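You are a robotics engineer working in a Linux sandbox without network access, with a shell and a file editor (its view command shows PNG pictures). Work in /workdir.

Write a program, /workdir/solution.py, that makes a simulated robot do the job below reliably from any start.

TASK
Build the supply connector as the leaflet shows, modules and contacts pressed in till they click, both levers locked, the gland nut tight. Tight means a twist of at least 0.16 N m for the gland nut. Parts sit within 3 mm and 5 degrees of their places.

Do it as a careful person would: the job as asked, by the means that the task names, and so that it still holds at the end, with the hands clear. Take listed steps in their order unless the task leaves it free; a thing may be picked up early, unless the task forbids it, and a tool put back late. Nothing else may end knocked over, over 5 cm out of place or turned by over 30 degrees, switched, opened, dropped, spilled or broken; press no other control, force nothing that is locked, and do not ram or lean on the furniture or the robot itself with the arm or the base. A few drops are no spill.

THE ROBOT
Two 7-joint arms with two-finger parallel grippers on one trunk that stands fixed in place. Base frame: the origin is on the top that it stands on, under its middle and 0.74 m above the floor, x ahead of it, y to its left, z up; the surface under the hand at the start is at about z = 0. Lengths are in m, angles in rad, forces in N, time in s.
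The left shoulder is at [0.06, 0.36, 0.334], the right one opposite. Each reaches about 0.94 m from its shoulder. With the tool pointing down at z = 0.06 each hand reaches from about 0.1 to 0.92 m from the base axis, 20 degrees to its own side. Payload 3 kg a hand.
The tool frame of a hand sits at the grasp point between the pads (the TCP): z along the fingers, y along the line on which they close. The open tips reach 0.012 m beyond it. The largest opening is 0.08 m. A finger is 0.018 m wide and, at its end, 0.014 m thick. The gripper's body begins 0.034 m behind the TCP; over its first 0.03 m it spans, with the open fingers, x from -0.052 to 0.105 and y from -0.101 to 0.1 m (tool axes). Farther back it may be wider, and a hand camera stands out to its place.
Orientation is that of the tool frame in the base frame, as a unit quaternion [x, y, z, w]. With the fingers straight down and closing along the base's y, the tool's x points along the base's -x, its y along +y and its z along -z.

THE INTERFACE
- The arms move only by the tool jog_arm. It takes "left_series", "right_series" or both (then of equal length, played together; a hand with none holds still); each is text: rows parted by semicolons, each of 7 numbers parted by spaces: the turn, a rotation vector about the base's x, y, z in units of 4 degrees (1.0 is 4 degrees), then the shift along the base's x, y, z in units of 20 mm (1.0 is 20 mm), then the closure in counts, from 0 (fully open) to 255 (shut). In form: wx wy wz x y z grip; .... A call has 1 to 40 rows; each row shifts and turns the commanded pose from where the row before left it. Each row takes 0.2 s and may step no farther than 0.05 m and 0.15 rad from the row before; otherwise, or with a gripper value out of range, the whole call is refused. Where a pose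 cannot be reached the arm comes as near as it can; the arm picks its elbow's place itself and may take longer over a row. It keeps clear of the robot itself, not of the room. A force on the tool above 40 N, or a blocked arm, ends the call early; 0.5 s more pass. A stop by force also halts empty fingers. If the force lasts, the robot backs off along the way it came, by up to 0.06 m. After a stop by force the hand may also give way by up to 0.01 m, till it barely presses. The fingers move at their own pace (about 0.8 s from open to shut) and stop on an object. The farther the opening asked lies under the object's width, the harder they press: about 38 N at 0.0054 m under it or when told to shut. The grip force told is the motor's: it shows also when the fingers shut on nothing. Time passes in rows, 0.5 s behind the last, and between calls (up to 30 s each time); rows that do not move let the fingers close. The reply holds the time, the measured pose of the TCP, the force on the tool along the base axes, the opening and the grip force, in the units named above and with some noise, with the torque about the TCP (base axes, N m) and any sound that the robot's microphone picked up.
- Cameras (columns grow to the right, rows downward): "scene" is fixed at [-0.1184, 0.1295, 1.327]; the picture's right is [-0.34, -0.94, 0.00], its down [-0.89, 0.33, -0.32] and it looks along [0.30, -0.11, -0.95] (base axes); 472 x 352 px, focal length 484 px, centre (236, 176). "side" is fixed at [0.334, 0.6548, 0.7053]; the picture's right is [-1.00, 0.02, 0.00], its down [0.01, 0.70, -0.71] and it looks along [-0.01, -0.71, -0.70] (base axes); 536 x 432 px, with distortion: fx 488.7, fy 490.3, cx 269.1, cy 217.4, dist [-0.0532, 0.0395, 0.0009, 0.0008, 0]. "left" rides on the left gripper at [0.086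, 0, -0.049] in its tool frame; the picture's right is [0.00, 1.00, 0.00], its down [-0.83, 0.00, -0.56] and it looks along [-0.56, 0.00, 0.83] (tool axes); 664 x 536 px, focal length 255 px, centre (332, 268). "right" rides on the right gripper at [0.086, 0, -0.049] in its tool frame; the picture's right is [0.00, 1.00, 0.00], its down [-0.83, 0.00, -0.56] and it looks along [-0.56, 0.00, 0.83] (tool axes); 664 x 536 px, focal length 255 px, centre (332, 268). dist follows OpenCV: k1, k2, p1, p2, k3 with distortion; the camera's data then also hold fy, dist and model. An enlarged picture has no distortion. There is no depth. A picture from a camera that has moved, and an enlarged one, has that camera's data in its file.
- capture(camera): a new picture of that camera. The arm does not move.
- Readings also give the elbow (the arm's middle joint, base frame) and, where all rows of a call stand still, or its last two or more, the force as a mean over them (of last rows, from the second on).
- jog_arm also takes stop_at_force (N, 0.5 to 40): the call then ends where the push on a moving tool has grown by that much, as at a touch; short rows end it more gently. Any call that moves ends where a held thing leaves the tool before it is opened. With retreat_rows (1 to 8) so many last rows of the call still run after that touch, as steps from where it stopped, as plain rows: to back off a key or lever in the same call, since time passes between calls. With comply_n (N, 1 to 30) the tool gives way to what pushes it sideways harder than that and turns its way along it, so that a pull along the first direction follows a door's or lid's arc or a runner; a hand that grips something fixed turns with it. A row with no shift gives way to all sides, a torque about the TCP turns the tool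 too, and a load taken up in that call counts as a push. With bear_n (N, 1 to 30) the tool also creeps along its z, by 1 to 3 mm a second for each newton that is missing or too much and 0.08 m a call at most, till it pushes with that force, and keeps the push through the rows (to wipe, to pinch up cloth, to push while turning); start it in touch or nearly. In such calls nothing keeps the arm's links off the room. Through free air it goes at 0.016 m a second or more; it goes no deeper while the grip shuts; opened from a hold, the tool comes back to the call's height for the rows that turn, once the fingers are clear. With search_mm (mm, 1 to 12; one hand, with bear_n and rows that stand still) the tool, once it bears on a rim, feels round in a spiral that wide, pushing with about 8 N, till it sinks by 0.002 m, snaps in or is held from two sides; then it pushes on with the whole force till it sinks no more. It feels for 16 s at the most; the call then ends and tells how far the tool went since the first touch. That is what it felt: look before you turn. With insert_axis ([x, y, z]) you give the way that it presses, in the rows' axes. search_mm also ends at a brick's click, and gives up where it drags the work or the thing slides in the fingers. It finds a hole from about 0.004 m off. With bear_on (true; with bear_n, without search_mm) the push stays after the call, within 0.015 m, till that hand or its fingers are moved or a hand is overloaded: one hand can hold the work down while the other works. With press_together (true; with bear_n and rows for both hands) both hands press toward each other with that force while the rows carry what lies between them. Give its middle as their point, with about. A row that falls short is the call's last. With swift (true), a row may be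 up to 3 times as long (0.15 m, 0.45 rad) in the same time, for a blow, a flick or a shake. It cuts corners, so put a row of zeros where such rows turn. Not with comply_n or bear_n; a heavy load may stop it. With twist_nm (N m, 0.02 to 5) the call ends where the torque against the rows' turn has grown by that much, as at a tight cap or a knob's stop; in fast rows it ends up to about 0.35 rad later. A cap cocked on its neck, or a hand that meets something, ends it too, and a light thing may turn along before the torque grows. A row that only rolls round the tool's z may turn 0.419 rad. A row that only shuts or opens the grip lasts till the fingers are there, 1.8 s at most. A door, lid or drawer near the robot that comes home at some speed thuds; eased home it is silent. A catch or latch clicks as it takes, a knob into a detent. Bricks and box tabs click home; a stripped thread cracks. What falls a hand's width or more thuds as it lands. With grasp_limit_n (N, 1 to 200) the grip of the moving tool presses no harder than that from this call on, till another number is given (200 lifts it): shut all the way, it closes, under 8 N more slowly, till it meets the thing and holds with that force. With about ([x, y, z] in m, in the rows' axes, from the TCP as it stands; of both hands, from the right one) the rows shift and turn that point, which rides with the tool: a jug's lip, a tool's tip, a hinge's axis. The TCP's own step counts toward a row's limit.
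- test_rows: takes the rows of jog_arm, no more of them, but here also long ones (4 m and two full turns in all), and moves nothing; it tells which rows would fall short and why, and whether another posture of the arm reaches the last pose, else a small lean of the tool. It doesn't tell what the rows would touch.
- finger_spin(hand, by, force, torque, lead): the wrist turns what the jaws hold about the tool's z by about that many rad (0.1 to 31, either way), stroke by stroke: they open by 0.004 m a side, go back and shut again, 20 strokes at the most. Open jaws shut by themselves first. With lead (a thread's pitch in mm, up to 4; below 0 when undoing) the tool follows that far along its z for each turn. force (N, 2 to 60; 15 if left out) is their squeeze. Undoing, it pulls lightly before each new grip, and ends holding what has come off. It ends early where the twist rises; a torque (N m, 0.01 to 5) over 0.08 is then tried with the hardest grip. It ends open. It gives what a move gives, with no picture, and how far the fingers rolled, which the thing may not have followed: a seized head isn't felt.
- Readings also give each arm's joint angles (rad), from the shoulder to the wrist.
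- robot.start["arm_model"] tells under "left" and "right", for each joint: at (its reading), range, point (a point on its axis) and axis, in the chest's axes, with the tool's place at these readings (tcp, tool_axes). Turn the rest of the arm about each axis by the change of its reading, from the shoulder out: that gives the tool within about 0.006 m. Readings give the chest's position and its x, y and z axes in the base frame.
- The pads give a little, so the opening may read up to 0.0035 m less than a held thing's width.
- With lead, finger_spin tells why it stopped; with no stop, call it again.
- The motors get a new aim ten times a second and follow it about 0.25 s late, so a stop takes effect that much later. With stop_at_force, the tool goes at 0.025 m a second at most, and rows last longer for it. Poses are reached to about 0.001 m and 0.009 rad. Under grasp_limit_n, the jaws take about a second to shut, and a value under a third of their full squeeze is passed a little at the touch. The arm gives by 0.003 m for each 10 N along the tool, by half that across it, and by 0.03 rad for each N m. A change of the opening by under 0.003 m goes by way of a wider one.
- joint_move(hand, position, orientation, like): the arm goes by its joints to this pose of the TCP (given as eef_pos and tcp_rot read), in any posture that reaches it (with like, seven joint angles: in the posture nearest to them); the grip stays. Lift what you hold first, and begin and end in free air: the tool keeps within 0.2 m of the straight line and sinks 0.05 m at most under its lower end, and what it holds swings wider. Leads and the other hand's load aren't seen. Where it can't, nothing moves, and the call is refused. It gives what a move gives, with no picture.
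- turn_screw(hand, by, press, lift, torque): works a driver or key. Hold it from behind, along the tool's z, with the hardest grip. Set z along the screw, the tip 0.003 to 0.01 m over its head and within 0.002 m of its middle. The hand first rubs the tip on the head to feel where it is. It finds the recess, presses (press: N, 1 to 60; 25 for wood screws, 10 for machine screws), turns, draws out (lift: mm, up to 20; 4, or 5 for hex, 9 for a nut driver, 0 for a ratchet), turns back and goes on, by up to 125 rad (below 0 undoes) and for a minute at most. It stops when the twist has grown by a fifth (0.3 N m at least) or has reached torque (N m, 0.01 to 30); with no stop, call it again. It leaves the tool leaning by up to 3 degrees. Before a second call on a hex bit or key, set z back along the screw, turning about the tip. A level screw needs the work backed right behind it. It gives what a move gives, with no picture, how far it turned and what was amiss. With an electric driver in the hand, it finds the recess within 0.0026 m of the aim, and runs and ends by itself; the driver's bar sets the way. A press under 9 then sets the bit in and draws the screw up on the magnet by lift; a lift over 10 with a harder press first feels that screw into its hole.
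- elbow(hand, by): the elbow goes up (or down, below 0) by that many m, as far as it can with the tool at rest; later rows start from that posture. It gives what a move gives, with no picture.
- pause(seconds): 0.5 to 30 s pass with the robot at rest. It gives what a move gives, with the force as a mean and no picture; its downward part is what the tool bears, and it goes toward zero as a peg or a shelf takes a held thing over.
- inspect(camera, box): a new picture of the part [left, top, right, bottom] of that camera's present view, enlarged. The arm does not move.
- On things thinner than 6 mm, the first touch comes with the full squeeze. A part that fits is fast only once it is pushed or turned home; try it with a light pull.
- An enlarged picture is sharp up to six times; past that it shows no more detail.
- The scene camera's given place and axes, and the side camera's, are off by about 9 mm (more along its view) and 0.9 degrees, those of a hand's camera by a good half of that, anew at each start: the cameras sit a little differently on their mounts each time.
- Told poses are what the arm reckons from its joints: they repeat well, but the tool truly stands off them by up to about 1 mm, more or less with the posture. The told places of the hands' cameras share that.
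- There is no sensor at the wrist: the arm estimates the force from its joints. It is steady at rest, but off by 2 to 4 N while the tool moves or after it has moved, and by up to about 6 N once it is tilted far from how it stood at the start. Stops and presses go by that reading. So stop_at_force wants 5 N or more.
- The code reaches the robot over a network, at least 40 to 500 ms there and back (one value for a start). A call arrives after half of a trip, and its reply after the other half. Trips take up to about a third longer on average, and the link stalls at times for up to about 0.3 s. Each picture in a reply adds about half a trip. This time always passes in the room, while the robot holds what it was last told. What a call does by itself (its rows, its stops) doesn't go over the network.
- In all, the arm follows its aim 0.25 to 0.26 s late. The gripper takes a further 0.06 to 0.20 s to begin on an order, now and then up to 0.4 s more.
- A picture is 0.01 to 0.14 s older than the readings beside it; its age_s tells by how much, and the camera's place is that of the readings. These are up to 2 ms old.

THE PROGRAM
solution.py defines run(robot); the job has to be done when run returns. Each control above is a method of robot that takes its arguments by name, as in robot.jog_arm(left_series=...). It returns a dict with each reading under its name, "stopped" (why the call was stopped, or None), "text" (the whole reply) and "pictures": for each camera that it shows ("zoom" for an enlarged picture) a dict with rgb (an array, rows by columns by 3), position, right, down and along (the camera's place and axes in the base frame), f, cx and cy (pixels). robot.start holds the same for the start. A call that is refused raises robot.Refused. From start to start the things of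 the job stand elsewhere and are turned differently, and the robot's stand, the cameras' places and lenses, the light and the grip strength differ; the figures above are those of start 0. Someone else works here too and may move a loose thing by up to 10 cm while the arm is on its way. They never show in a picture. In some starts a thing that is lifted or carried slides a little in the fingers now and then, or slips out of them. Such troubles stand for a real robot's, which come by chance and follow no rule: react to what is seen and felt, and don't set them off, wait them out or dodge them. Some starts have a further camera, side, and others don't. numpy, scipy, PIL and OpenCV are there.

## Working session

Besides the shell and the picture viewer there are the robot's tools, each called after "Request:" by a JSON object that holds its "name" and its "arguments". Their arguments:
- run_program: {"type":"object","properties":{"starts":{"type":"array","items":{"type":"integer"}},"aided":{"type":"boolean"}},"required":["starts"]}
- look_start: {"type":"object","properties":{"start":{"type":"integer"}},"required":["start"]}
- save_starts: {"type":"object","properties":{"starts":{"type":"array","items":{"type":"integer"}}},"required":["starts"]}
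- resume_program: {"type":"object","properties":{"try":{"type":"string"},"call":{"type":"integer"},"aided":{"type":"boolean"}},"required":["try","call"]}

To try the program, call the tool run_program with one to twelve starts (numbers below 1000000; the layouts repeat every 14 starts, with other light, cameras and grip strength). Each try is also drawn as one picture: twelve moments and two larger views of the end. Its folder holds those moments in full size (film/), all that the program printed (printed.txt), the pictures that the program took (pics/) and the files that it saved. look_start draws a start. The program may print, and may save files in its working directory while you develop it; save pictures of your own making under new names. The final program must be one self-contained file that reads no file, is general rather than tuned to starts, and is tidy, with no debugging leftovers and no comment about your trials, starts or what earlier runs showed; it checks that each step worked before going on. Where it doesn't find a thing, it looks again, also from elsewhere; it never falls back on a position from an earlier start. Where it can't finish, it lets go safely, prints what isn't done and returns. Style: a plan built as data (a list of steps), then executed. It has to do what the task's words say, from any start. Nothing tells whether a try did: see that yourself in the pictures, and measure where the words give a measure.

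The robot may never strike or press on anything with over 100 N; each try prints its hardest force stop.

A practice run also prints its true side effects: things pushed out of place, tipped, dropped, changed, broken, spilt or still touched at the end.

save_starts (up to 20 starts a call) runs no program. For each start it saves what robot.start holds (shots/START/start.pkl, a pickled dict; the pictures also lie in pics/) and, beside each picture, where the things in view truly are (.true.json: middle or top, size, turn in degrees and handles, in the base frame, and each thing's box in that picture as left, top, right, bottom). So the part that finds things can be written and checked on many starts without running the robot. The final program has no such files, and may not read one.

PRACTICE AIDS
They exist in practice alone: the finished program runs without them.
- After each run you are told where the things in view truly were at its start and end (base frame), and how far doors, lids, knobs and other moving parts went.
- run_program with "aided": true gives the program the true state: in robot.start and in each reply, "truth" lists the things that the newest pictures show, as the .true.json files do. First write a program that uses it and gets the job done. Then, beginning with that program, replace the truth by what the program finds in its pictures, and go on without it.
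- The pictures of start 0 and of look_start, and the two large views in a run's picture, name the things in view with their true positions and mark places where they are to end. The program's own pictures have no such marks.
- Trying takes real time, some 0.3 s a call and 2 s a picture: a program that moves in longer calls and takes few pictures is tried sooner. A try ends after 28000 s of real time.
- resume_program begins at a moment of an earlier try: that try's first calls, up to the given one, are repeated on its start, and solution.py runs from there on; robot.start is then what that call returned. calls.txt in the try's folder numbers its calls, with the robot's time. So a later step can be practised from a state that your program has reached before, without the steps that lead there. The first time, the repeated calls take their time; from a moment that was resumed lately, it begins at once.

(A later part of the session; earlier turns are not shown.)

```bash
cd /workdir && cat src/e_paths.py src/f_cell.py src/g_survey.py
```

```text
# ------------------------------------------------------------------- paths

JOINT_WEIGHT = np.array([1.0, 1.0, 0.8, 1.0, 0.5, 0.5, 0.3])
ROOMY = 0.03


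def sphere_gap(a, radii_a, b, radii_b):
    """Smallest gap between two sets of spheres, for each of a number of postures."""
    squares = (a ** 2).sum(-1)[..., None] + (b ** 2).sum(-1)[..., None, :] - 2 * a @ np.swapaxes(b, -1, -2)
    return (np.sqrt(np.maximum(squares, 0)) - radii_a[:, None] - radii_b).min((-1, -2))


class Space:
    """What one arm has to keep clear of. A slack is the room left beyond the safety margin, up to ROOMY."""

    def __init__(self, hand, things, other_arm, opening, load=None):
        self.hand, self.other_arm, self.opening = hand, other_arm, opening
        self.things, self.body = things, robot_body()
        self.load = np.zeros((0, 4)) if load is None else load

    def solid_slack(self, solids, centres, radii, margin):
        return (solids.distance(centres, radii.max(initial=0) + margin + ROOMY) - radii - margin).min(-1, initial=ROOMY)

    def tool_slack(self, p, R, opening=None):
        fingers = finger_spheres(self.opening if opening is None else opening)
        return np.minimum.reduce([
            self.solid_slack(solids, carried(spheres, p, R), spheres[:, 3], margin) for solids, spheres, margin in (
                (self.things, HAND_SPHERES, 3 * MM), (self.things, np.r_[fingers, self.load], 0.7 * MM),
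                (self.body, np.r_[HAND_SPHERES, fingers, self.load], 8 * MM))])

    def arm_slack(self, q):
        centres = arm_spheres(link_frames(self.hand, q))
        links, outer, moving = (LINK_OF > 0) & (LINK_OF < 6), (LINK_OF > 1) & (LINK_OF < 6), LINK_OF > 0
        inner, far = LINK_OF < 2, LINK_OF > 4
        return np.minimum.reduce([
            self.solid_slack(self.things, centres[:, links], LINK_RADII[links], 15 * MM),
            self.solid_slack(self.body, centres[:, outer], LINK_RADII[outer], 15 * MM),
            sphere_gap(centres[:, moving], LINK_RADII[moving], self.other_arm, LINK_RADII) - 30 * MM,
            sphere_gap(centres[:, inner], LINK_RADII[inner], centres[:, far], LINK_RADII[far]) - 10 * MM,
            (joint_room(q) - 0.04) * 0.2])

    def slack(self, q):
        return np.minimum(self.arm_slack(q), self.tool_slack(*tool_frames(self.hand, q)))

    def postures_along(self, poses):
        """Postures at the last of some poses from which straight moves pass through them all, and their slack."""
        q = postures(self.hand, poses[0], 60)
        slack = np.full(len(q), ROOMY)
        for pose in [poses[0], *stages(poses)]:
            if len(q):
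                q, arrived = follow(self.hand, q, pose)
                slack = np.minimum(slack, self.arm_slack(q))
                q, slack = q[arrived & (slack > 0)], slack[arrived & (slack > 0)]
        return q, slack


def between(a, b, share):
    return Pose(a.p + (b.p - a.p) * share, turn(turn_of(b.R @ a.R.T) * share) @ a.R)


def stages(poses, shift=0.04, angle=0.3):
    """Closely spaced poses along straight moves through some poses, without the first."""
    for a, b in zip(poses, poses[1:]):
        count = int(np.ceil(max(np.divide(a.gap(b), (shift, angle)).max(), 1)))
        yield from (between(a, b, (k + 1) / count) for k in range(count))


def travel(a, b):
    return np.linalg.norm((a - b) * JOINT_WEIGHT, axis=-1)


def find_path(space, start, goals, headroom, tries=40):
    """Postures that lead by straight joint moves from the start to one of the goals, or None.

    Trees grow from both ends until they meet. The tool rises at most by the headroom above the higher end.
    """
    ends = np.r_[[start], goals]
    end_slacks = space.slack(ends) - MM
    ceiling = tool_frames(space.hand, ends)[0][:, 2].max() + headroom

    def free_part(a, b):
        q = np.linspace(a, b, int(np.abs(b - a).max() / 0.03) + 2)
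        wanted = np.minimum((end_slacks + 0.025 * travel(q[:, None], ends)).min(1), 0.6 * ROOMY)
        free = (space.slack(q) >= wanted) & (tool_frames(space.hand, q)[0][:, 2] < ceiling)
        return (b, True) if free.all() else (q[max(free.argmin() - 3, 0)], False)

    def shortened(path):
        last = next(k for k in range(len(path) - 1, 0, -1) if k == 1 or free_part(path[0], path[k])[1])
        return [path[last]] + (shortened(path[last:]) if last < len(path) - 1 else [])

    for goal in goals:
        if free_part(start, goal)[1]:
            return [goal]
    trees = [[[start]], [[goal] for goal in goals]]
    random = np.random.default_rng(tries)
    for attempt in range(tries):
        goal = goals[random.integers(len(goals))]
        aim = start + (goal - start) * random.uniform(0.2, 0.8)
        aim = np.clip(aim + random.normal(0, 0.1 + attempt / 120, 7) / JOINT_WEIGHT ** 0.5, JOINT_LOW, JOINT_HIGH)
        if attempt % 3 < 2:
            p, R = tool_frames(space.hand, aim)
            lifted = Pose([*p[:2], min(ceiling - 0.03, random.uniform(0.15, 0.45))], R)
            aim = np.clip(follow(space.hand, aim[None], lifted)[0][0], JOINT_LOW + 0.15, JOINT_HIGH - 0.15)
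        grown = {}
        for side in (attempt % 2, 1 - attempt % 2):
            branch = min(trees[side], key=lambda path: travel(path[-1], aim))
            aim, met = free_part(branch[-1], aim)
            grown[side] = branch + [aim]
            trees[side].append(grown[side])
        if met:
            return shortened(grown[0] + grown[1][-2::-1])
    return None


def gentle_legs(hand, a, b):
    """Splits a joint move until the tool stays close to the straight line of each leg."""
    p = tool_frames(hand, np.linspace(a, b, 11))[0]
    bulge = np.linalg.norm(p - np.linspace(p[0], p[-1], 11), axis=1).max()
    if bulge < 0.06 and p[:, 2].min() > p[[0, -1], 2].min() - 0.02 and np.abs(b - a).max() < 1.6:
        return [b]
    return gentle_legs(hand, a, (a + b) / 2) + gentle_legs(hand, (a + b) / 2, b)


# ---------------------------------------------------- the robot in its cell

WIDEST = 0.08
REST_POSTURE = np.array([0.0, -0.45, 0.0, 1.6, 0.0, 1.0, 0.0])
PAD_MIDDLE = 3.5 * MM
FINGER_TIP = 12.5 * MM
CLEAR_SIGHT = rot(Y, -16 * DEG) @ Z     # from the camera through the part of its picture that the fingers leave free


@dataclass
class Thing:
    name: str
    kind: str
    pose: Pose
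    fitted: bool = False

    @property
    def shape(self):
        return SHAPES.get(self.name, SHAPES[self.kind])

    @property
    def middle(self):
        return self.pose(self.shape.middle)

    def solids(self):
        return self.shape.solids.placed(self.pose)


def finger_solids(opening):
    half = opening / 2 / MM
    solids = block(21, 101, (-130, -34))
    for side in (-1, 1):
        solids += block(9.5, sorted((side * (half + 0.3), side * (half + 15.5))), (-8, 13))
        solids += block(11, sorted((side * (half + 4), side * (half + 26))), (-34, -6))
    return solids


class Cell:
    """The robot, what it has last been told, and what is known of the things around it."""

    def __init__(self, robot):
        self.robot, self.now, self.tools = robot, {}, {}
        self.note(robot.start)
        self.things = {}
        self.lever_angles = {1: 0.0, -1: 0.0}
        self.surveyed = False
        self.mounts = {hand: Pose() for hand in HANDS}
        self.aims = {hand: self.tool(hand) for hand in HANDS}
        self.openings = {hand: WIDEST for hand in HANDS}
        self.loads = {hand: None for hand in HANDS}     # a thing and its pose in the tool's axes

    # readings

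    def note(self, reply):
        self.now = {**self.now, "stopped": None, **reply}
        for hand in HANDS:
            if f"{hand}_eef_pos" in reply:
                self.tools[hand] = Pose(reply[f"{hand}_eef_pos"], Rotation.from_quat(reply[f"{hand}_tcp_rot"]).as_matrix())
        return self.now

    def ask(self, control, **arguments):
        return self.note(getattr(self.robot, control)(**arguments))

    def tool(self, hand):
        return self.tools[hand]

    def joints(self, hand):
        return np.array(self.now[f"{hand}_joint angles"])

    def opening(self, hand):
        return self.now[f"{hand}_opening"]

    def force(self, hand):
        return np.array(self.now[f"{hand}_contact_force"])

    # what is where

    @property
    def housing(self):
        return self.things["housing"].pose

    def solids(self, without=()):
        """The things on the bench, but for some and those in the hands."""
        skipped = [*without, *(load[0] for load in self.loads.values() if load)]
        solids = Solids(item for thing in self.things.values() if not any(thing is other for other in skipped)
                        for item in thing.solids().items)
        if "housing" in self.things:
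            for side, angle in self.lever_angles.items():
                solids += lever_solids(side, angle).placed(self.housing)
        return solids

    def room(self):
        """The bench top, the limits of the work place, and room for whatever has not been seen yet."""
        solids = block(2000, 2000, (-500, 0))
        if "housing" in self.things:
            limits = block((520, 1500), 2000, (0, 2000)) + block(2000, (-1500, -585), (0, 2000))
            solids += limits.placed(self.housing)
        if not self.surveyed:
            solids += block((-100, 450), 1000, (0, 90)) + block((450, 1000), 1000, (0, 270))
        return solids

    def space(self, hand, without=(), other_at_rest=False):
        other = HANDS[1 - HANDS.index(hand)]
        other_arm = arm_spheres(link_frames(other, REST_POSTURE if other_at_rest else self.joints(other)))
        load = None
        if self.loads[hand]:
            thing, held = self.loads[hand]
            load = np.c_[held(thing.shape.skin), np.zeros(len(thing.shape.skin))]
        return Space(hand, self.room() + self.solids(without), other_arm, max(self.opening(hand), 0), load)

    # moves

    def jog(self, hand, poses, speed=0.12, opening=None, rest=0, **options):
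        """Straight moves through some poses; returns why the robot stopped short, if it did."""
        if opening is not None:
            self.openings[hand] = opening
        grip = round(255 * (1 - np.clip(self.openings[hand] / WIDEST, 0, 1)))
        path = [self.aims[hand], *stages([self.aims[hand], *poses], 0.2 * speed, min(0.14, 2 * speed))]
        path += path[-1:] * rest
        rows = [" ".join(f"{number:.5f}" for number in (*turn_of(b.R @ a.R.T) / (4 * DEG), *(b.p - a.p) / 0.02))
                + f" {grip}" for a, b in zip(path, path[1:])]
        for first in range(0, len(rows), 40):
            reply = self.ask("jog_arm", **{f"{hand}_series": ";".join(rows[first:first + 40])}, **options)
            self.aims[hand] = path[min(first + 40, len(rows))]
            stopped = reply["stopped"] or ("out of reach" in reply["text"] and "out of reach")
            if stopped or "bear_n" in options:
                self.aims[hand] = self.tool(hand)
            if stopped:
                return stopped
        return None

    def settle(self, hand, pose, speed=0.08, within=0.5 * MM):
        """Goes to a pose in free air and takes out what friction in the joints leaves of the way."""
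        aim = pose
        for _ in range(3):
            stopped = self.jog(hand, [aim], speed, rest=3)
            if stopped:
                raise Trouble(f"the {hand} hand was stopped: {stopped}")
            miss = pose.p - self.tool(hand).p
            if np.linalg.norm(miss[:2]) < within:
                return
            aim = aim.shifted(0.5 * miss)

    def set_fingers(self, hand, opening, **options):
        self.jog(hand, [], opening=opening, rest=1, **options)
        return self.opening(hand)

    def go(self, hand, goals):
        """Takes an arm by its joints to one of some postures (the best first), low and clear of everything."""
        space = self.space(hand)
        for headroom, tries in ((0.06, 30), (0.15, 40), (1.0, 250)):
            path = find_path(space, self.joints(hand), goals[:4], headroom, tries)
            if path:
                break
        else:
            raise Trouble(f"no free way for the {hand} arm")
        for a, b in zip([self.joints(hand), *path], path):
            for q in gentle_legs(hand, a, b):
                pose = Pose(*tool_frames(hand, q))
                try:
                    self.ask("joint_move", hand=hand, position=pose.p.tolist(), like=q.tolist(),
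                             orientation=Rotation.from_matrix(pose.R).as_quat().tolist())
                except self.robot.Refused as refusal:
                    raise Trouble(f"the {hand} arm cannot go there: {refusal}") from None
                self.aims[hand] = self.tool(hand) if self.now["stopped"] else pose
                if self.now["stopped"]:
                    raise Trouble(f"the {hand} arm was stopped: {self.now['stopped']}")

    def rest(self, hand):
        if travel(self.joints(hand), REST_POSTURE) > 0.3:
            self.go(hand, REST_POSTURE[None])

    def take_turn(self, hand):
        """Gets the other arm out of the way."""
        self.rest(HANDS[1 - HANDS.index(hand)])

    def ranked(self, hand, q, slack, start=None):
        """Postures and their costs, the handiest first."""
        cost = travel(q, self.joints(hand) if start is None else start) + 2 * (1 - slack / ROOMY) ** 2
        return q[np.argsort(cost)], np.sort(cost)

    # pictures

    def blinds(self, hand):
        """The parts of the robot that may stand in a camera's way."""
        blinds = finger_solids(self.opening(hand)).placed(self.tool(hand)) + robot_body()
        for side in HANDS:
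            centres = arm_spheres(link_frames(side, self.joints(side)))
            blinds += Solids((Pose(centre), np.full(3, radius), True)
                             for centre, radius, link in zip(centres, LINK_RADII, LINK_OF) if link < 5 or side != hand)
        return blinds

    def lens(self, hand):
        """The whole view of a hand's camera as it stands, to reckon with; its picture is not a new one."""
        camera = self.tool(hand) * CAMERA
        place = dict(zip(("right", "down", "along"), camera.R.T), position=camera.p)
        return View({**self.robot.start["pictures"][hand], **place}, self.mounts[hand], self.blinds(hand))

    def look(self, hand, points=None):
        """A new picture from a hand's camera, enlarged so that some points fill it."""
        lens = self.lens(hand)
        if points is None:
            picture = self.ask("capture", camera=hand)["pictures"][hand]
        else:
            pixels = np.clip(lens.project(np.reshape(points, (-1, 3))), 0, lens.size)
            half = lens.size / 2 * np.clip((np.ptp(pixels, axis=0) / lens.size).max(), 1 / 6, 1)
            middle = np.clip((pixels.min(0) + pixels.max(0)) / 2, half, lens.size - half)
            box = [int(round(side)) for side in (*(middle - half), *(middle + half))]
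            picture = self.ask("inspect", camera=hand, box=box)["pictures"]["zoom"]
        view = View(picture, self.mounts[hand], lens.blinds)
        self.tools[hand] = view.told * CAMERA.inv()
        return view

    def go_and_see(self, hand, point, eyes, yaws=np.arange(-120, 121, 40) * DEG):
        """Puts a camera at the handiest of some places, looking past the fingers at a point."""
        self.take_turn(hand)
        space, best = self.space(hand), None
        screens = self.solids() + robot_body()
        for eye in eyes:
            if screens.hide((point + unit(eye - point) * 0.035)[None], eye)[0]:
                continue
            for yaw in yaws:
                sight = pointing_down(yaw) @ CLEAR_SIGHT
                R = turn(unit(np.cross(sight, point - eye)) * angle_between(sight, point - eye)) @ pointing_down(yaw)
                tool = Pose(eye - R @ CAMERA.p, R)
                if space.tool_slack(tool.p, tool.R) > 0.012:
                    q, cost = self.ranked(hand, *space.postures_along([tool]))
                    if len(q) and (best is None or cost[0] < best[0]):
                        best = cost[0], q
        if best is None:
            raise Trouble(f"the {hand} camera cannot get there")
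        self.go(hand, best[1])


def eyes_round(point, distance, bearings, slants):
    """Places at a distance from a point, at some bearings and slanting from the vertical (in degrees)."""
    return [point + rot(Z, bearing * DEG) @ rot(Y, slant * DEG) @ Z * distance for bearing in bearings for slant in slants]


# ------------------------------------------------------------------ survey

def calibrate(cell, hand):
    """Finds how a camera sits on its hand from three looks at the housing."""
    housing = cell.things["housing"]
    corners = housing.pose(cuboid(65, 140, (0, 50)))
    point = housing.pose([0, 0, 0.03])
    others = cell.solids([housing])
    views, poses = [], []
    for yaw in np.array([-60, 0, 60]) * (1 if hand == "right" else -1):
        cell.go_and_see(hand, point, eyes_round(point, 0.21, 180 + yaw + np.array([-20, 0, 20]), (20, 30)),
                        (yaw + np.array([-30, -15, 0, 15, 30])) * DEG)
        view = cell.look(hand, corners)
        ways = freedom(np.eye(3) * 18 * MM, [Z * 2.5 * DEG])
        fit = fit_shape([view], housing.shape, housing.pose, ways, others, 2 * MM, 4)
        fit = fit_shape([view], housing.shape, fit.pose, any_way(3 * MM, 1.5 * DEG), others)
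        views.append(view)
        poses.append(fit.pose)
    mount, pose, error = fit_mount(views, poses, np.r_[outline(40, 100, 8)[:, 0], outline(23, 77, 48)[:, 0]])
    print("calib", hand, mount.p * 1e3, turn_of(mount.R) / DEG, show(pose), error * 1e3)
    if error > 1.2 * MM:
        raise Trouble(f"the looks of the {hand} camera at the housing do not agree")
    cell.mounts[hand], housing.pose = mount, pose
```

```bash
cd /workdir && cat src/h_grasps.py src/i_skills.py w/dev.py w/e3.py w/tail.py
```

```text
# ------------------------------------------------------------------ grasps

HOVER = 0.055
LEANS = np.arange(-180, 180, 15) * DEG
# For each kind: closing line, width, and places for the middle of the pads (mm, part's axes), each with a cost.
GRIPS = {
    "frame": [(X, 38.6, [(0, y, z, abs(y) / 30 + cost) for y in range(-56, 57, 14) for z, cost in ((20, 0), (22, 1))])],
    "module": [(X, 30, [(0, y, z, abs(y) / 5 + abs(z - 27) / 6) for z in (20, 27, 32) for y in (-5.5, 0, 5.5)]),
               (Y, 18, [(x, 0, z, 2 + abs(x) / 6) for z in (20, 30) for x in (-6, 0, 6)])],
    "contact": [(X, 11, [(0, y, z, abs(y) / 2.5 + abs(z - 28) / 6) for z in (24, 28, 33) for y in (-6, -4, 0, 4, 6)])],
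    "gasket": [(X, 57.2, [(0, y, z, abs(y) / 40 + z - 9.5) for y in range(-60, 61, 10) for z in (9.5, 10.5)])],
    "hood": [(X, 55.4, [(0, y, 52, abs(y) / 10) for y in range(-36, 37, 12)])],
    "plug": [(X, 18.8, [(0, y, z, abs(y) / 2.5 + abs(z - 23) / 6) for z in (17, 24) for y in (-5, 0, 5)])],
    "nut": [(X, 34, [(0, y, z, abs(y) / 2 + abs(z - 11.5) / 3) for z in (8, 11.5) for y in (-5, 0, 5)])],
}


@dataclass
class Grasp:
    tool: Pose          # in the part's axes
    width: float
    cost: float


@dataclass
class Move:
    """How a hand takes a part from one pose to another."""
    hand: str
    grasp: Grasp
    start: Pose
    end: Pose
    opening: float
    postures: np.ndarray


def grasps(kind):
    found = []
    for line, width, spots in GRIPS[kind]:
        for (*spot, cost), lean, closing in product(spots, LEANS, (line, -line)):
            along = rot(line, lean) @ -Z
            tool = Pose(np.array(spot) * MM - along * PAD_MIDDLE, np.c_[np.cross(closing, along), closing, along])
            found.append(Grasp(tool, width * MM, cost + 3 * abs(lean)))
    return found


def twins(shape, pose):
    """The poses in which a shape looks the same."""
    return [pose * Pose(R=rot(Z, angle)) for angle in np.linspace(0, 2 * np.pi, shape.symmetry or 24, endpoint=False)]


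def room_for(space, options, poses, play):
    """Slack of the hand for each grasp (rows) on a part at each of some poses, the fingers open by some play."""
    part_p, part_R = np.array([pose.p for pose in poses]), np.array([pose.R for pose in poses])
    p = part_p + np.einsum("kij,nj->nki", part_R, [grasp.tool.p for grasp in options])
    R = part_R @ np.array([grasp.tool.R for grasp in options])[:, None]
    widths = np.array([grasp.width for grasp in options])[:, None]
    slack = np.full(p.shape[:2], -1.0)
    for width in np.unique(widths):
        rows = (widths == width) & (R[..., 2, 2] < -0.4) & (np.abs(R[..., 2, 1]) < 0.4)
        slack[rows] = space.tool_slack(p[rows], R[rows], min(width + play, WIDEST))
    return slack


def plan_move(cell, thing, ends, surcharges):
    """The handiest way to take a thing to one of some poses, each with its surcharge; None if there is none."""
    options, starts = grasps(thing.kind), twins(thing.shape, thing.pose)
    spaces = {hand: cell.space(hand, [thing], other_at_rest=True) for hand in HANDS}
    plays = np.array([16, 10, 6]) * MM
    taking = np.stack([room_for(spaces["left"], options, starts, play) for play in plays], 2)
    taking = np.where(taking > 0, 0.7 * np.arange(len(plays)) + MM / (taking + MM), np.inf)
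    leaving = room_for(spaces["left"], options, ends, 5 * MM)
    leaving = np.where(leaving > 0, surcharges + MM / (leaving + MM), np.inf)
    own = np.array([grasp.cost for grasp in options]) + taking.min((1, 2)) + leaving.min(1)

    def reached(hand, grasp, poses, costs, start):
        """The cheapest of some poses of the part at which an arm can use a grasp."""
        best = np.inf, None, None
        for k in np.argsort(costs)[:24]:
            if costs[k] < best[0] - 0.5:
                tool = poses[k] * grasp.tool
                q, cost = cell.ranked(hand, *spaces[hand].postures_along([tool, tool.shifted(Z * HOVER)]), start)
                if len(q) and costs[k] + 0.5 * cost[0] < best[0]:
                    best = costs[k] + 0.5 * cost[0], k, q
        return best

    best_cost, best = np.inf, None
    for n in np.argsort(own)[:60]:
        for hand in HANDS if own[n] < best_cost - 1.5 else ():
            grasp = options[n]
            first, start, q = reached(hand, grasp, starts, taking[n].min(1), REST_POSTURE)
            second, end, _ = reached(hand, grasp, ends, leaving[n], q[0]) if first < np.inf else (np.inf, 0, 0)
            if grasp.cost + first + second < best_cost:
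                opening = min(grasp.width + plays[taking[n, start].argmin()], WIDEST)
                best_cost, best = grasp.cost + first + second, Move(hand, grasp, starts[start], ends[end], opening, q)
    return best


# ---------------------------------------------------------------- handling

@dataclass
class Fitting:
    """How a kind of part goes in. Heights count from its seat, in mm."""
    clear: float        # where it is free of everything
    mouth: float        # where it first meets its guide
    guided: float       # where it may be let go at the latest
    force: float        # how hard it is pressed home, in N
    clicks: bool = False


FITTINGS = {
    "frame": Fitting(40, 9, 3, 8),
    "module": Fitting(52, 15, 7, 22, True),
    "contact": Fitting(45, 14, 6, 25, True),
    "gasket": Fitting(80, 13, 7, 8),
    "hood": Fitting(75, 7, 0, 10),
    "plug": Fitting(40, 14, 5, 10),
    "nut": Fitting(45, 12, 12, 5),
}


def box_round(thing, margin, pose=None):
    """Corners of a box that holds a thing with a margin."""
    points = (pose or thing.pose)(thing.shape.skin)
    return (points[:, None] + margin * np.r_[np.eye(3), -np.eye(3)]).reshape(-1, 3)


def look_at_loose(cell, hand, thing):
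    """Measures where a thing on the bench stands, from where the hand is."""
    view = cell.look(hand, box_round(thing, 12 * MM))
    others = cell.solids([thing])
    fit = fit_shape([view], thing.shape, thing.pose, on_the_level(6 * MM, 10 * DEG), others, guesses=2)
    print("loose", thing.name, show(fit.pose), "moved", (fit.pose.p - thing.pose.p) * 1e3, fit.share, fit.amount)
    return fit


def look_in_hand(cell, hand):
    """Measures how the held part sits in the fingers."""
    thing, held = cell.loads[hand]
    view = cell.look(hand, box_round(thing, 8 * MM, cell.tool(hand) * held))
    tool, others = cell.tool(hand), cell.solids()
    slides = freedom(tool.R.T * np.array([[5], [1], [5]]) * MM, [tool.R[:, 1] * 7 * DEG])
    fit = fit_shape([view], thing.shape, tool * held, slides, others, guesses=2)
    fit = fit_shape([view], thing.shape, fit.pose, any_way(0.7 * MM, 0.7 * DEG), others, guesses=0)
    now = tool.inv() * fit.pose
    print("held", thing.name, "moved", (now(thing.shape.middle) - held(thing.shape.middle)) * 1e3, turn_of(now.R @ held.R.T) / DEG, fit.share, fit.amount)
    cell.loads[hand] = thing, now


def take(cell, thing, move):
    hand = move.hand
    cell.take_turn(hand)
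    cell.set_fingers(hand, move.opening)
    cell.go(hand, move.postures)
    thing.pose = move.start
    thing.pose = look_at_loose(cell, hand, thing).pose
    grip = thing.pose * move.grasp.tool
    cell.settle(hand, grip.shifted(Z * HOVER * 0.7), within=0.6 * MM)
    stopped = cell.jog(hand, [grip], 0.025, stop_at_force=8)
    if stopped:
        raise Trouble(f"the fingers met something on their way to the {thing.name}")
    width = cell.set_fingers(hand, 0)
    print("gripped", width * 1e3, cell.tool(hand).gap(grip))
    cell.loads[hand] = thing, cell.tool(hand).inv() * thing.pose
    cell.jog(hand, [grip.shifted(Z * HOVER)], 0.08)
    look_in_hand(cell, hand)


def carry(cell, hand, end, height):
    """Brings the held part to some height above a pose."""
    thing, held = cell.loads[hand]
    tool = end * held.inv()
    q, _ = cell.ranked(hand, *cell.space(hand).postures_along([tool, tool.shifted(Z * height)]))
    if not len(q):
        raise Trouble(f"the {hand} arm cannot bring the {thing.name} there")
    cell.go(hand, q)


def look_at_host(cell, hand, host):
    """Measures where the thing stands that the held part goes into."""
    thing, held = cell.loads[hand]
    view = cell.look(hand, box_round(host, 3 * MM))
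    others = cell.solids([host]) + thing.shape.solids.placed(cell.tool(hand) * held)
    ways = freedom([X * 2 * MM, Y * 2 * MM, Z * 0.7 * MM], [Z * DEG])
    fit = fit_shape([view], host.shape, host.pose, ways, others)
    print("host", host.name, show(fit.pose), "moved", (fit.pose.p - host.pose.p) * 1e3, fit.share, fit.amount)
    return fit.pose


def nearest_twin(shape, pose, near):
    return min(twins(shape, pose), key=lambda twin: twin.gap(near)[1])


def fit_part(cell, name, host_name, seat):
    thing, host = cell.things[name], cell.things[host_name]
    fitting = FITTINGS[thing.kind]
    lifts = np.unique(np.linspace(0, fitting.guided, 4)) * MM
    ends = [twin.shifted(Z * lift) for twin in twins(thing.shape, host.pose * seat) for lift in lifts]
    move = plan_move(cell, thing, ends, np.resize(lifts, len(ends)) / (8 * MM))
    print("move", name, move.hand, show(move.grasp.tool), move.grasp.cost, move.opening, show(move.end))
    hand = move.hand
    take(cell, thing, move)
    carry(cell, hand, move.end, fitting.clear * MM)
    lift = move.end.p[2] - (host.pose * seat).p[2]
    seat = Pose(seat.p, host.pose.R.T @ move.end.R)
    for height in (fitting.mouth + 12, fitting.mouth + 3):
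        look_in_hand(cell, hand)
        host_pose = look_at_host(cell, hand, host)
        home = host_pose * seat * cell.loads[hand][1].inv()
        cell.settle(hand, home.shifted(Z * height * MM), 0.06)
    stopped = cell.jog(hand, [home.shifted(Z * (lift - 2 * MM))], 0.01, stop_at_force=10)
    print("in", bool(stopped), (cell.tool(hand).p - home.p) * 1e3, cell.force(hand))
    if lift < MM and thing.kind != "nut":
        cell.jog(hand, [], rest=10, bear_n=fitting.force)
        print("bear", (cell.tool(hand).p - home.p) * 1e3, cell.force(hand), short(cell.now))
        look_in_hand(cell, hand)
    cell.aims[hand] = cell.tool(hand)
    cell.set_fingers(hand, move.grasp.width + 6 * MM)
    cell.loads[hand] = None
    thing.pose, thing.fitted = host_pose * seat, True
    cell.jog(hand, [cell.aims[hand].shifted(Z * 0.06)], 0.08)
    view = cell.look(hand, box_round(thing, 12 * MM))
    fit = fit_shape([view], thing.shape, thing.pose, freedom([X * MM, Y * MM, Z * 8 * MM], [Z * DEG]), cell.solids([thing]), guesses=2)
    print("seated", name, show(fit.pose), (fit.pose.p - thing.pose.p) * 1e3, fit.share)


# ===== development hooks =====
import pickle, time, traceback, sys
np.set_printoptions(precision=4,suppress=True,linewidth=200)
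def short(r): return ' | '.join(l for l in r['text'].split('\n') if not l.startswith(('left_','right_','chest','clock','left joints allow','right joints allow')))
def show(P): return '%s yaw %.2f tilt %.2f'%(np.round(P.p*1e3,2),np.arctan2(P.R[1,0],P.R[0,0])/DEG,np.arccos(np.clip(P.R[2,2],-1,1))/DEG)
DEV=dict(n=0,calls=0,log=open('calls.log','w'),tag='',truth={})
_ask=Cell.ask
def ask(self,control,**k):
    DEV['calls']+=1
    h=k.get('hand') or k.get('camera') or ('left' if 'left_series' in k else 'right')
    try: r=_ask(self,control,**k)
    except Exception as e:
        print(DEV['calls'],control,'EXC',e,file=DEV['log'],flush=True); raise
    o={a:(len(b.split(';')) if a.endswith('series') else b) for a,b in k.items() if a not in('position','orientation','like','hand','camera')}
    if h in HANDS:
        print(DEV['calls'],'t=%.1f'%r['clock'],control,h,o,'p',np.round(self.tool(h).p*1e3,1),'F',r[h+'_contact_force'],'open %.1f'%(r[h+'_opening']*1e3),'g',r[h+'_grasp_force'],('q %s'%r[h+'_joint angles'] if control=='joint_move' else ''),'' if control in('inspect','capture') else short(r),file=DEV['log'],flush=True)
    if r.get('truth'): DEV['truth']=r['truth']
    return r
Cell.ask=ask
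_look=Cell.look
def look(self,hand,box=None):
    v=_look(self,hand,box); DEV['n']+=1; v.id=DEV['n']
    pic=self.now['pictures'][hand if box is None else 'zoom']
    pickle.dump(dict(png=cv2.imencode('.png',v.rgb)[1],pic={a:b for a,b in pic.items() if a!='rgb'},hand=hand,mount=(self.mounts[hand].p,self.mounts[hand].R),
        blinds=[(p.p,p.R,h,r) for p,h,r in v.blinds.items],tool=(self.tool(hand).p,self.tool(hand).R),opening=self.opening(hand),call=DEV['calls'],truth=self.now.get('truth'),
        things={n:(t.kind,t.pose.p,t.pose.R,t.fitted) for n,t in self.things.items()},levers=dict(self.lever_angles),
        load=self.loads[hand] and (self.loads[hand][0].name,self.loads[hand][1].p,self.loads[hand][1].R),caller=[f.name for f in traceback.extract_stack()[-5:-1]]),open('v%03d.pkl'%DEV['n'],'wb'))
    print('     view',DEV['n'],file=DEV['log'],flush=True)
    return v
Cell.look=look
def dump(cell,tag):
    d={k:v for k,v in cell.__dict__.items() if k not in('robot','now')}
    def enc(x):
        if isinstance(x,Pose): return ('Pose',x.p,x.R)
        if isinstance(x,Thing): return ('Thing',{k:enc(v) for k,v in x.__dict__.items()})
        if isinstance(x,dict): return {k:enc(v) for k,v in x.items()}
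        if isinstance(x,tuple): return ('tuple',[enc(v) for v in x])
        return x
    pickle.dump((enc(d),DEV['calls'],DEV['n'],{k:v for k,v in cell.now.items() if k!='pictures'},cell.robot.start['pictures']),open(f's{tag}.pkl','wb')); print('STATE',tag,'call',DEV['calls'])
def restore(robot,path):
    d,DEV['calls'],DEV['n'],now,pics=pickle.load(open(path,'rb'))
    def dec(x):
        if isinstance(x,dict): return {k:dec(v) for k,v in x.items()}
        if isinstance(x,tuple):
            if x[0]=='Pose': return Pose(x[1],x[2])
            if x[0]=='Thing': return Thing(**dec(x[1]))
            return tuple(dec(v) for v in x[1])
        return x
    robot.start.update({**now,**robot.start,'pictures':pics})
    cell=Cell(robot); cell.__dict__.update(dec(d))
    for h,l in cell.loads.items():
        if l: cell.loads[h]=cell.things[l[0].name],l[1]
    return cell
def from_truth(cell,robot):
    LAY=pickle.load(open('/workdir/w/layouts.pkl','rb'))
    for k,L in LAY.items():
        c=[t['centre'] for t in robot.start['truth'] if t['name']=='connector leaflet'][0]
        a,p,R=L['leaflet']
        if np.linalg.norm((p+R@[.0965,0,0]-c)[:2])<.003: break
    print('layout',k)
    for n,(a,p,R) in L.items(): cell.things[n]=Thing(n,a,Pose(p,R))
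    cell.surveyed=True

def run(robot):
    cell=Cell(robot)
    for h in HANDS:
        t=cell.tool(h); cell.jog(h,[Pose([*t.p[:2],max(t.p[2],0.36)],t.R)],0.2)
    from_truth(cell,robot)
    for h in HANDS: calibrate(cell,h)
    steps=[('frame','housing',Pose([0,0,.040]))]+[(m,'frame',Pose([0,(2.5-i)*POCKET_PITCH,.003])) for i,m in enumerate(MODULES)]
    steps+=[('contact','black module',Pose([HOLE_OFFSET,0,.022])),('contact2','black module',Pose([-HOLE_OFFSET,0,.022])),('gasket','housing',Pose([0,0,.036])),('hood','housing',Pose([0,0,.042]))]
    for i,s in enumerate(steps):
        dump(cell,i); fit_part(cell,*s)
    dump(cell,'end')


_run=run
def run(robot):
    real=sys.stdout; sys.stdout=DEV['log']
    DEV['real']=real
    try: _run(robot); print('END',file=DEV['log'])
    except Exception as e:
        traceback.print_exc(file=DEV['log']); print('CRASH',repr(e)[:200],file=real)
    finally:
        DEV['log'].flush(); sys.stdout=real
```

```bash
cd /workdir; cat w/e4.py; grep -n -i -B1 -A1 'force' runs/021_start0/calls.log | cut -c1-420 | head -30
```

```text
def run(robot):
    import re
    cell=Cell(robot); from_truth(cell,robot); body=robot_body(); out=[]
    cell.rest('left')
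    for h,pts in [('right',[((.06,.15),(0,.2)),((.06,.18),(0,-.18)),((.25,.30),(-.19,.06)),((.06,-.17),(0,-.19)),((.06,-.17),(-.03,.17)),((.27,-.36),(-.2,0)),((.2,0),(-.2,0))])]:
      for p,d in pts:
        for yaw,lean in ((0,0),(90,0),(-90,0),(180,0),(45,0),(-45,0),(0,-25),(0,20)):
            P=Pose([*p,.065],pointing_down(yaw*DEG,lean*DEG))
            q,_=cell.ranked(h,*cell.space(h).postures_along([P]))
            if not len(q) or cell.space(h).tool_slack(P.p,P.R)<0: continue
            try: cell.go(h,q)
            except Trouble as e: print('W',e); continue
            d_=np.array([*d,0])/40
            r=robot.test_rows(right_series=';'.join(['0 0 0 %f %f 0 100'%tuple(d_[:2]/.02)]*40))
            m=re.search(r'row (\d+)',r['text'])
            if not m: print('W',p,d,yaw,lean,'ok'); continue
            n=int(m.group(1)); qq=cell.joints(h)[None]
            for i in range(n): qq,_=follow(h,qq,P.shifted(d_*(i+1)))
            qq=qq[0]; c=arm_spheres(link_frames(h,qq)); dd=body.distance(c)-LINK_RADII; T=tool_frames(h,qq)
            print('W',p,d,yaw,lean,'n',n,np.round(T[0]*1e3),'links',[round(dd[LINK_OF==k].min()*1e3) for k in range(2,7)],'hand',round((body.distance(carried(HAND_SPHERES,*T))-HAND_SPHERES[:,3]).min()*1e3),
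               [round(sphere_gap(c[LINK_OF==i],LINK_RADII[LINK_OF==i],c[LINK_OF>3],LINK_RADII[LINK_OF>3])*1e3) for i in (0,1)],'room %.2f'%joint_room(qq),re.findall(r'row \d+: ([^;]*)',r['text'])[:1] or r['text'][:100])
            out.append((h,qq,r['text']))
    pickle.dump(out,open('probe.pkl','wb'))
29-23 t=63.6 joint_move right {} p [ 456.  -312.8  786.7] F [-0.3, 0.7, -0.1] open 79.9 g 0.0 q [-0.143, -0.805, 0.206, 2.054, -0.225, 0.819, -2.199] 
30:24 t=66.2 joint_move right {} p [ 329.8 -489.6  763.7] F [0.7, 3.2, 1.1] open 79.9 g 0.3 q [-0.731, -0.915, -0.031, 2.002, 0.56, 1.386, -2.456] stops so far: 1, the hardest at 40 N | stopped (right hand): the force on the tool passed its limit at 40 N (the readings are from after the stop); the commanded pose is now the measured one
31:W the right arm was stopped: stopped (right hand): the force on the tool passed its limit at 40 N (the readings are from after the stop); the commanded pose is now the measured one
32-25 t=70.4 joint_move right {} p [ 507.  -263.3  608.5] F [0.3, 0.4, 1.6] open 79.9 g 0.1 q [-0.283, -0.525, 0.295, 1.97, 0.379, 1.328, -0.96] stops so far: 1, the hardest at 40 N
```

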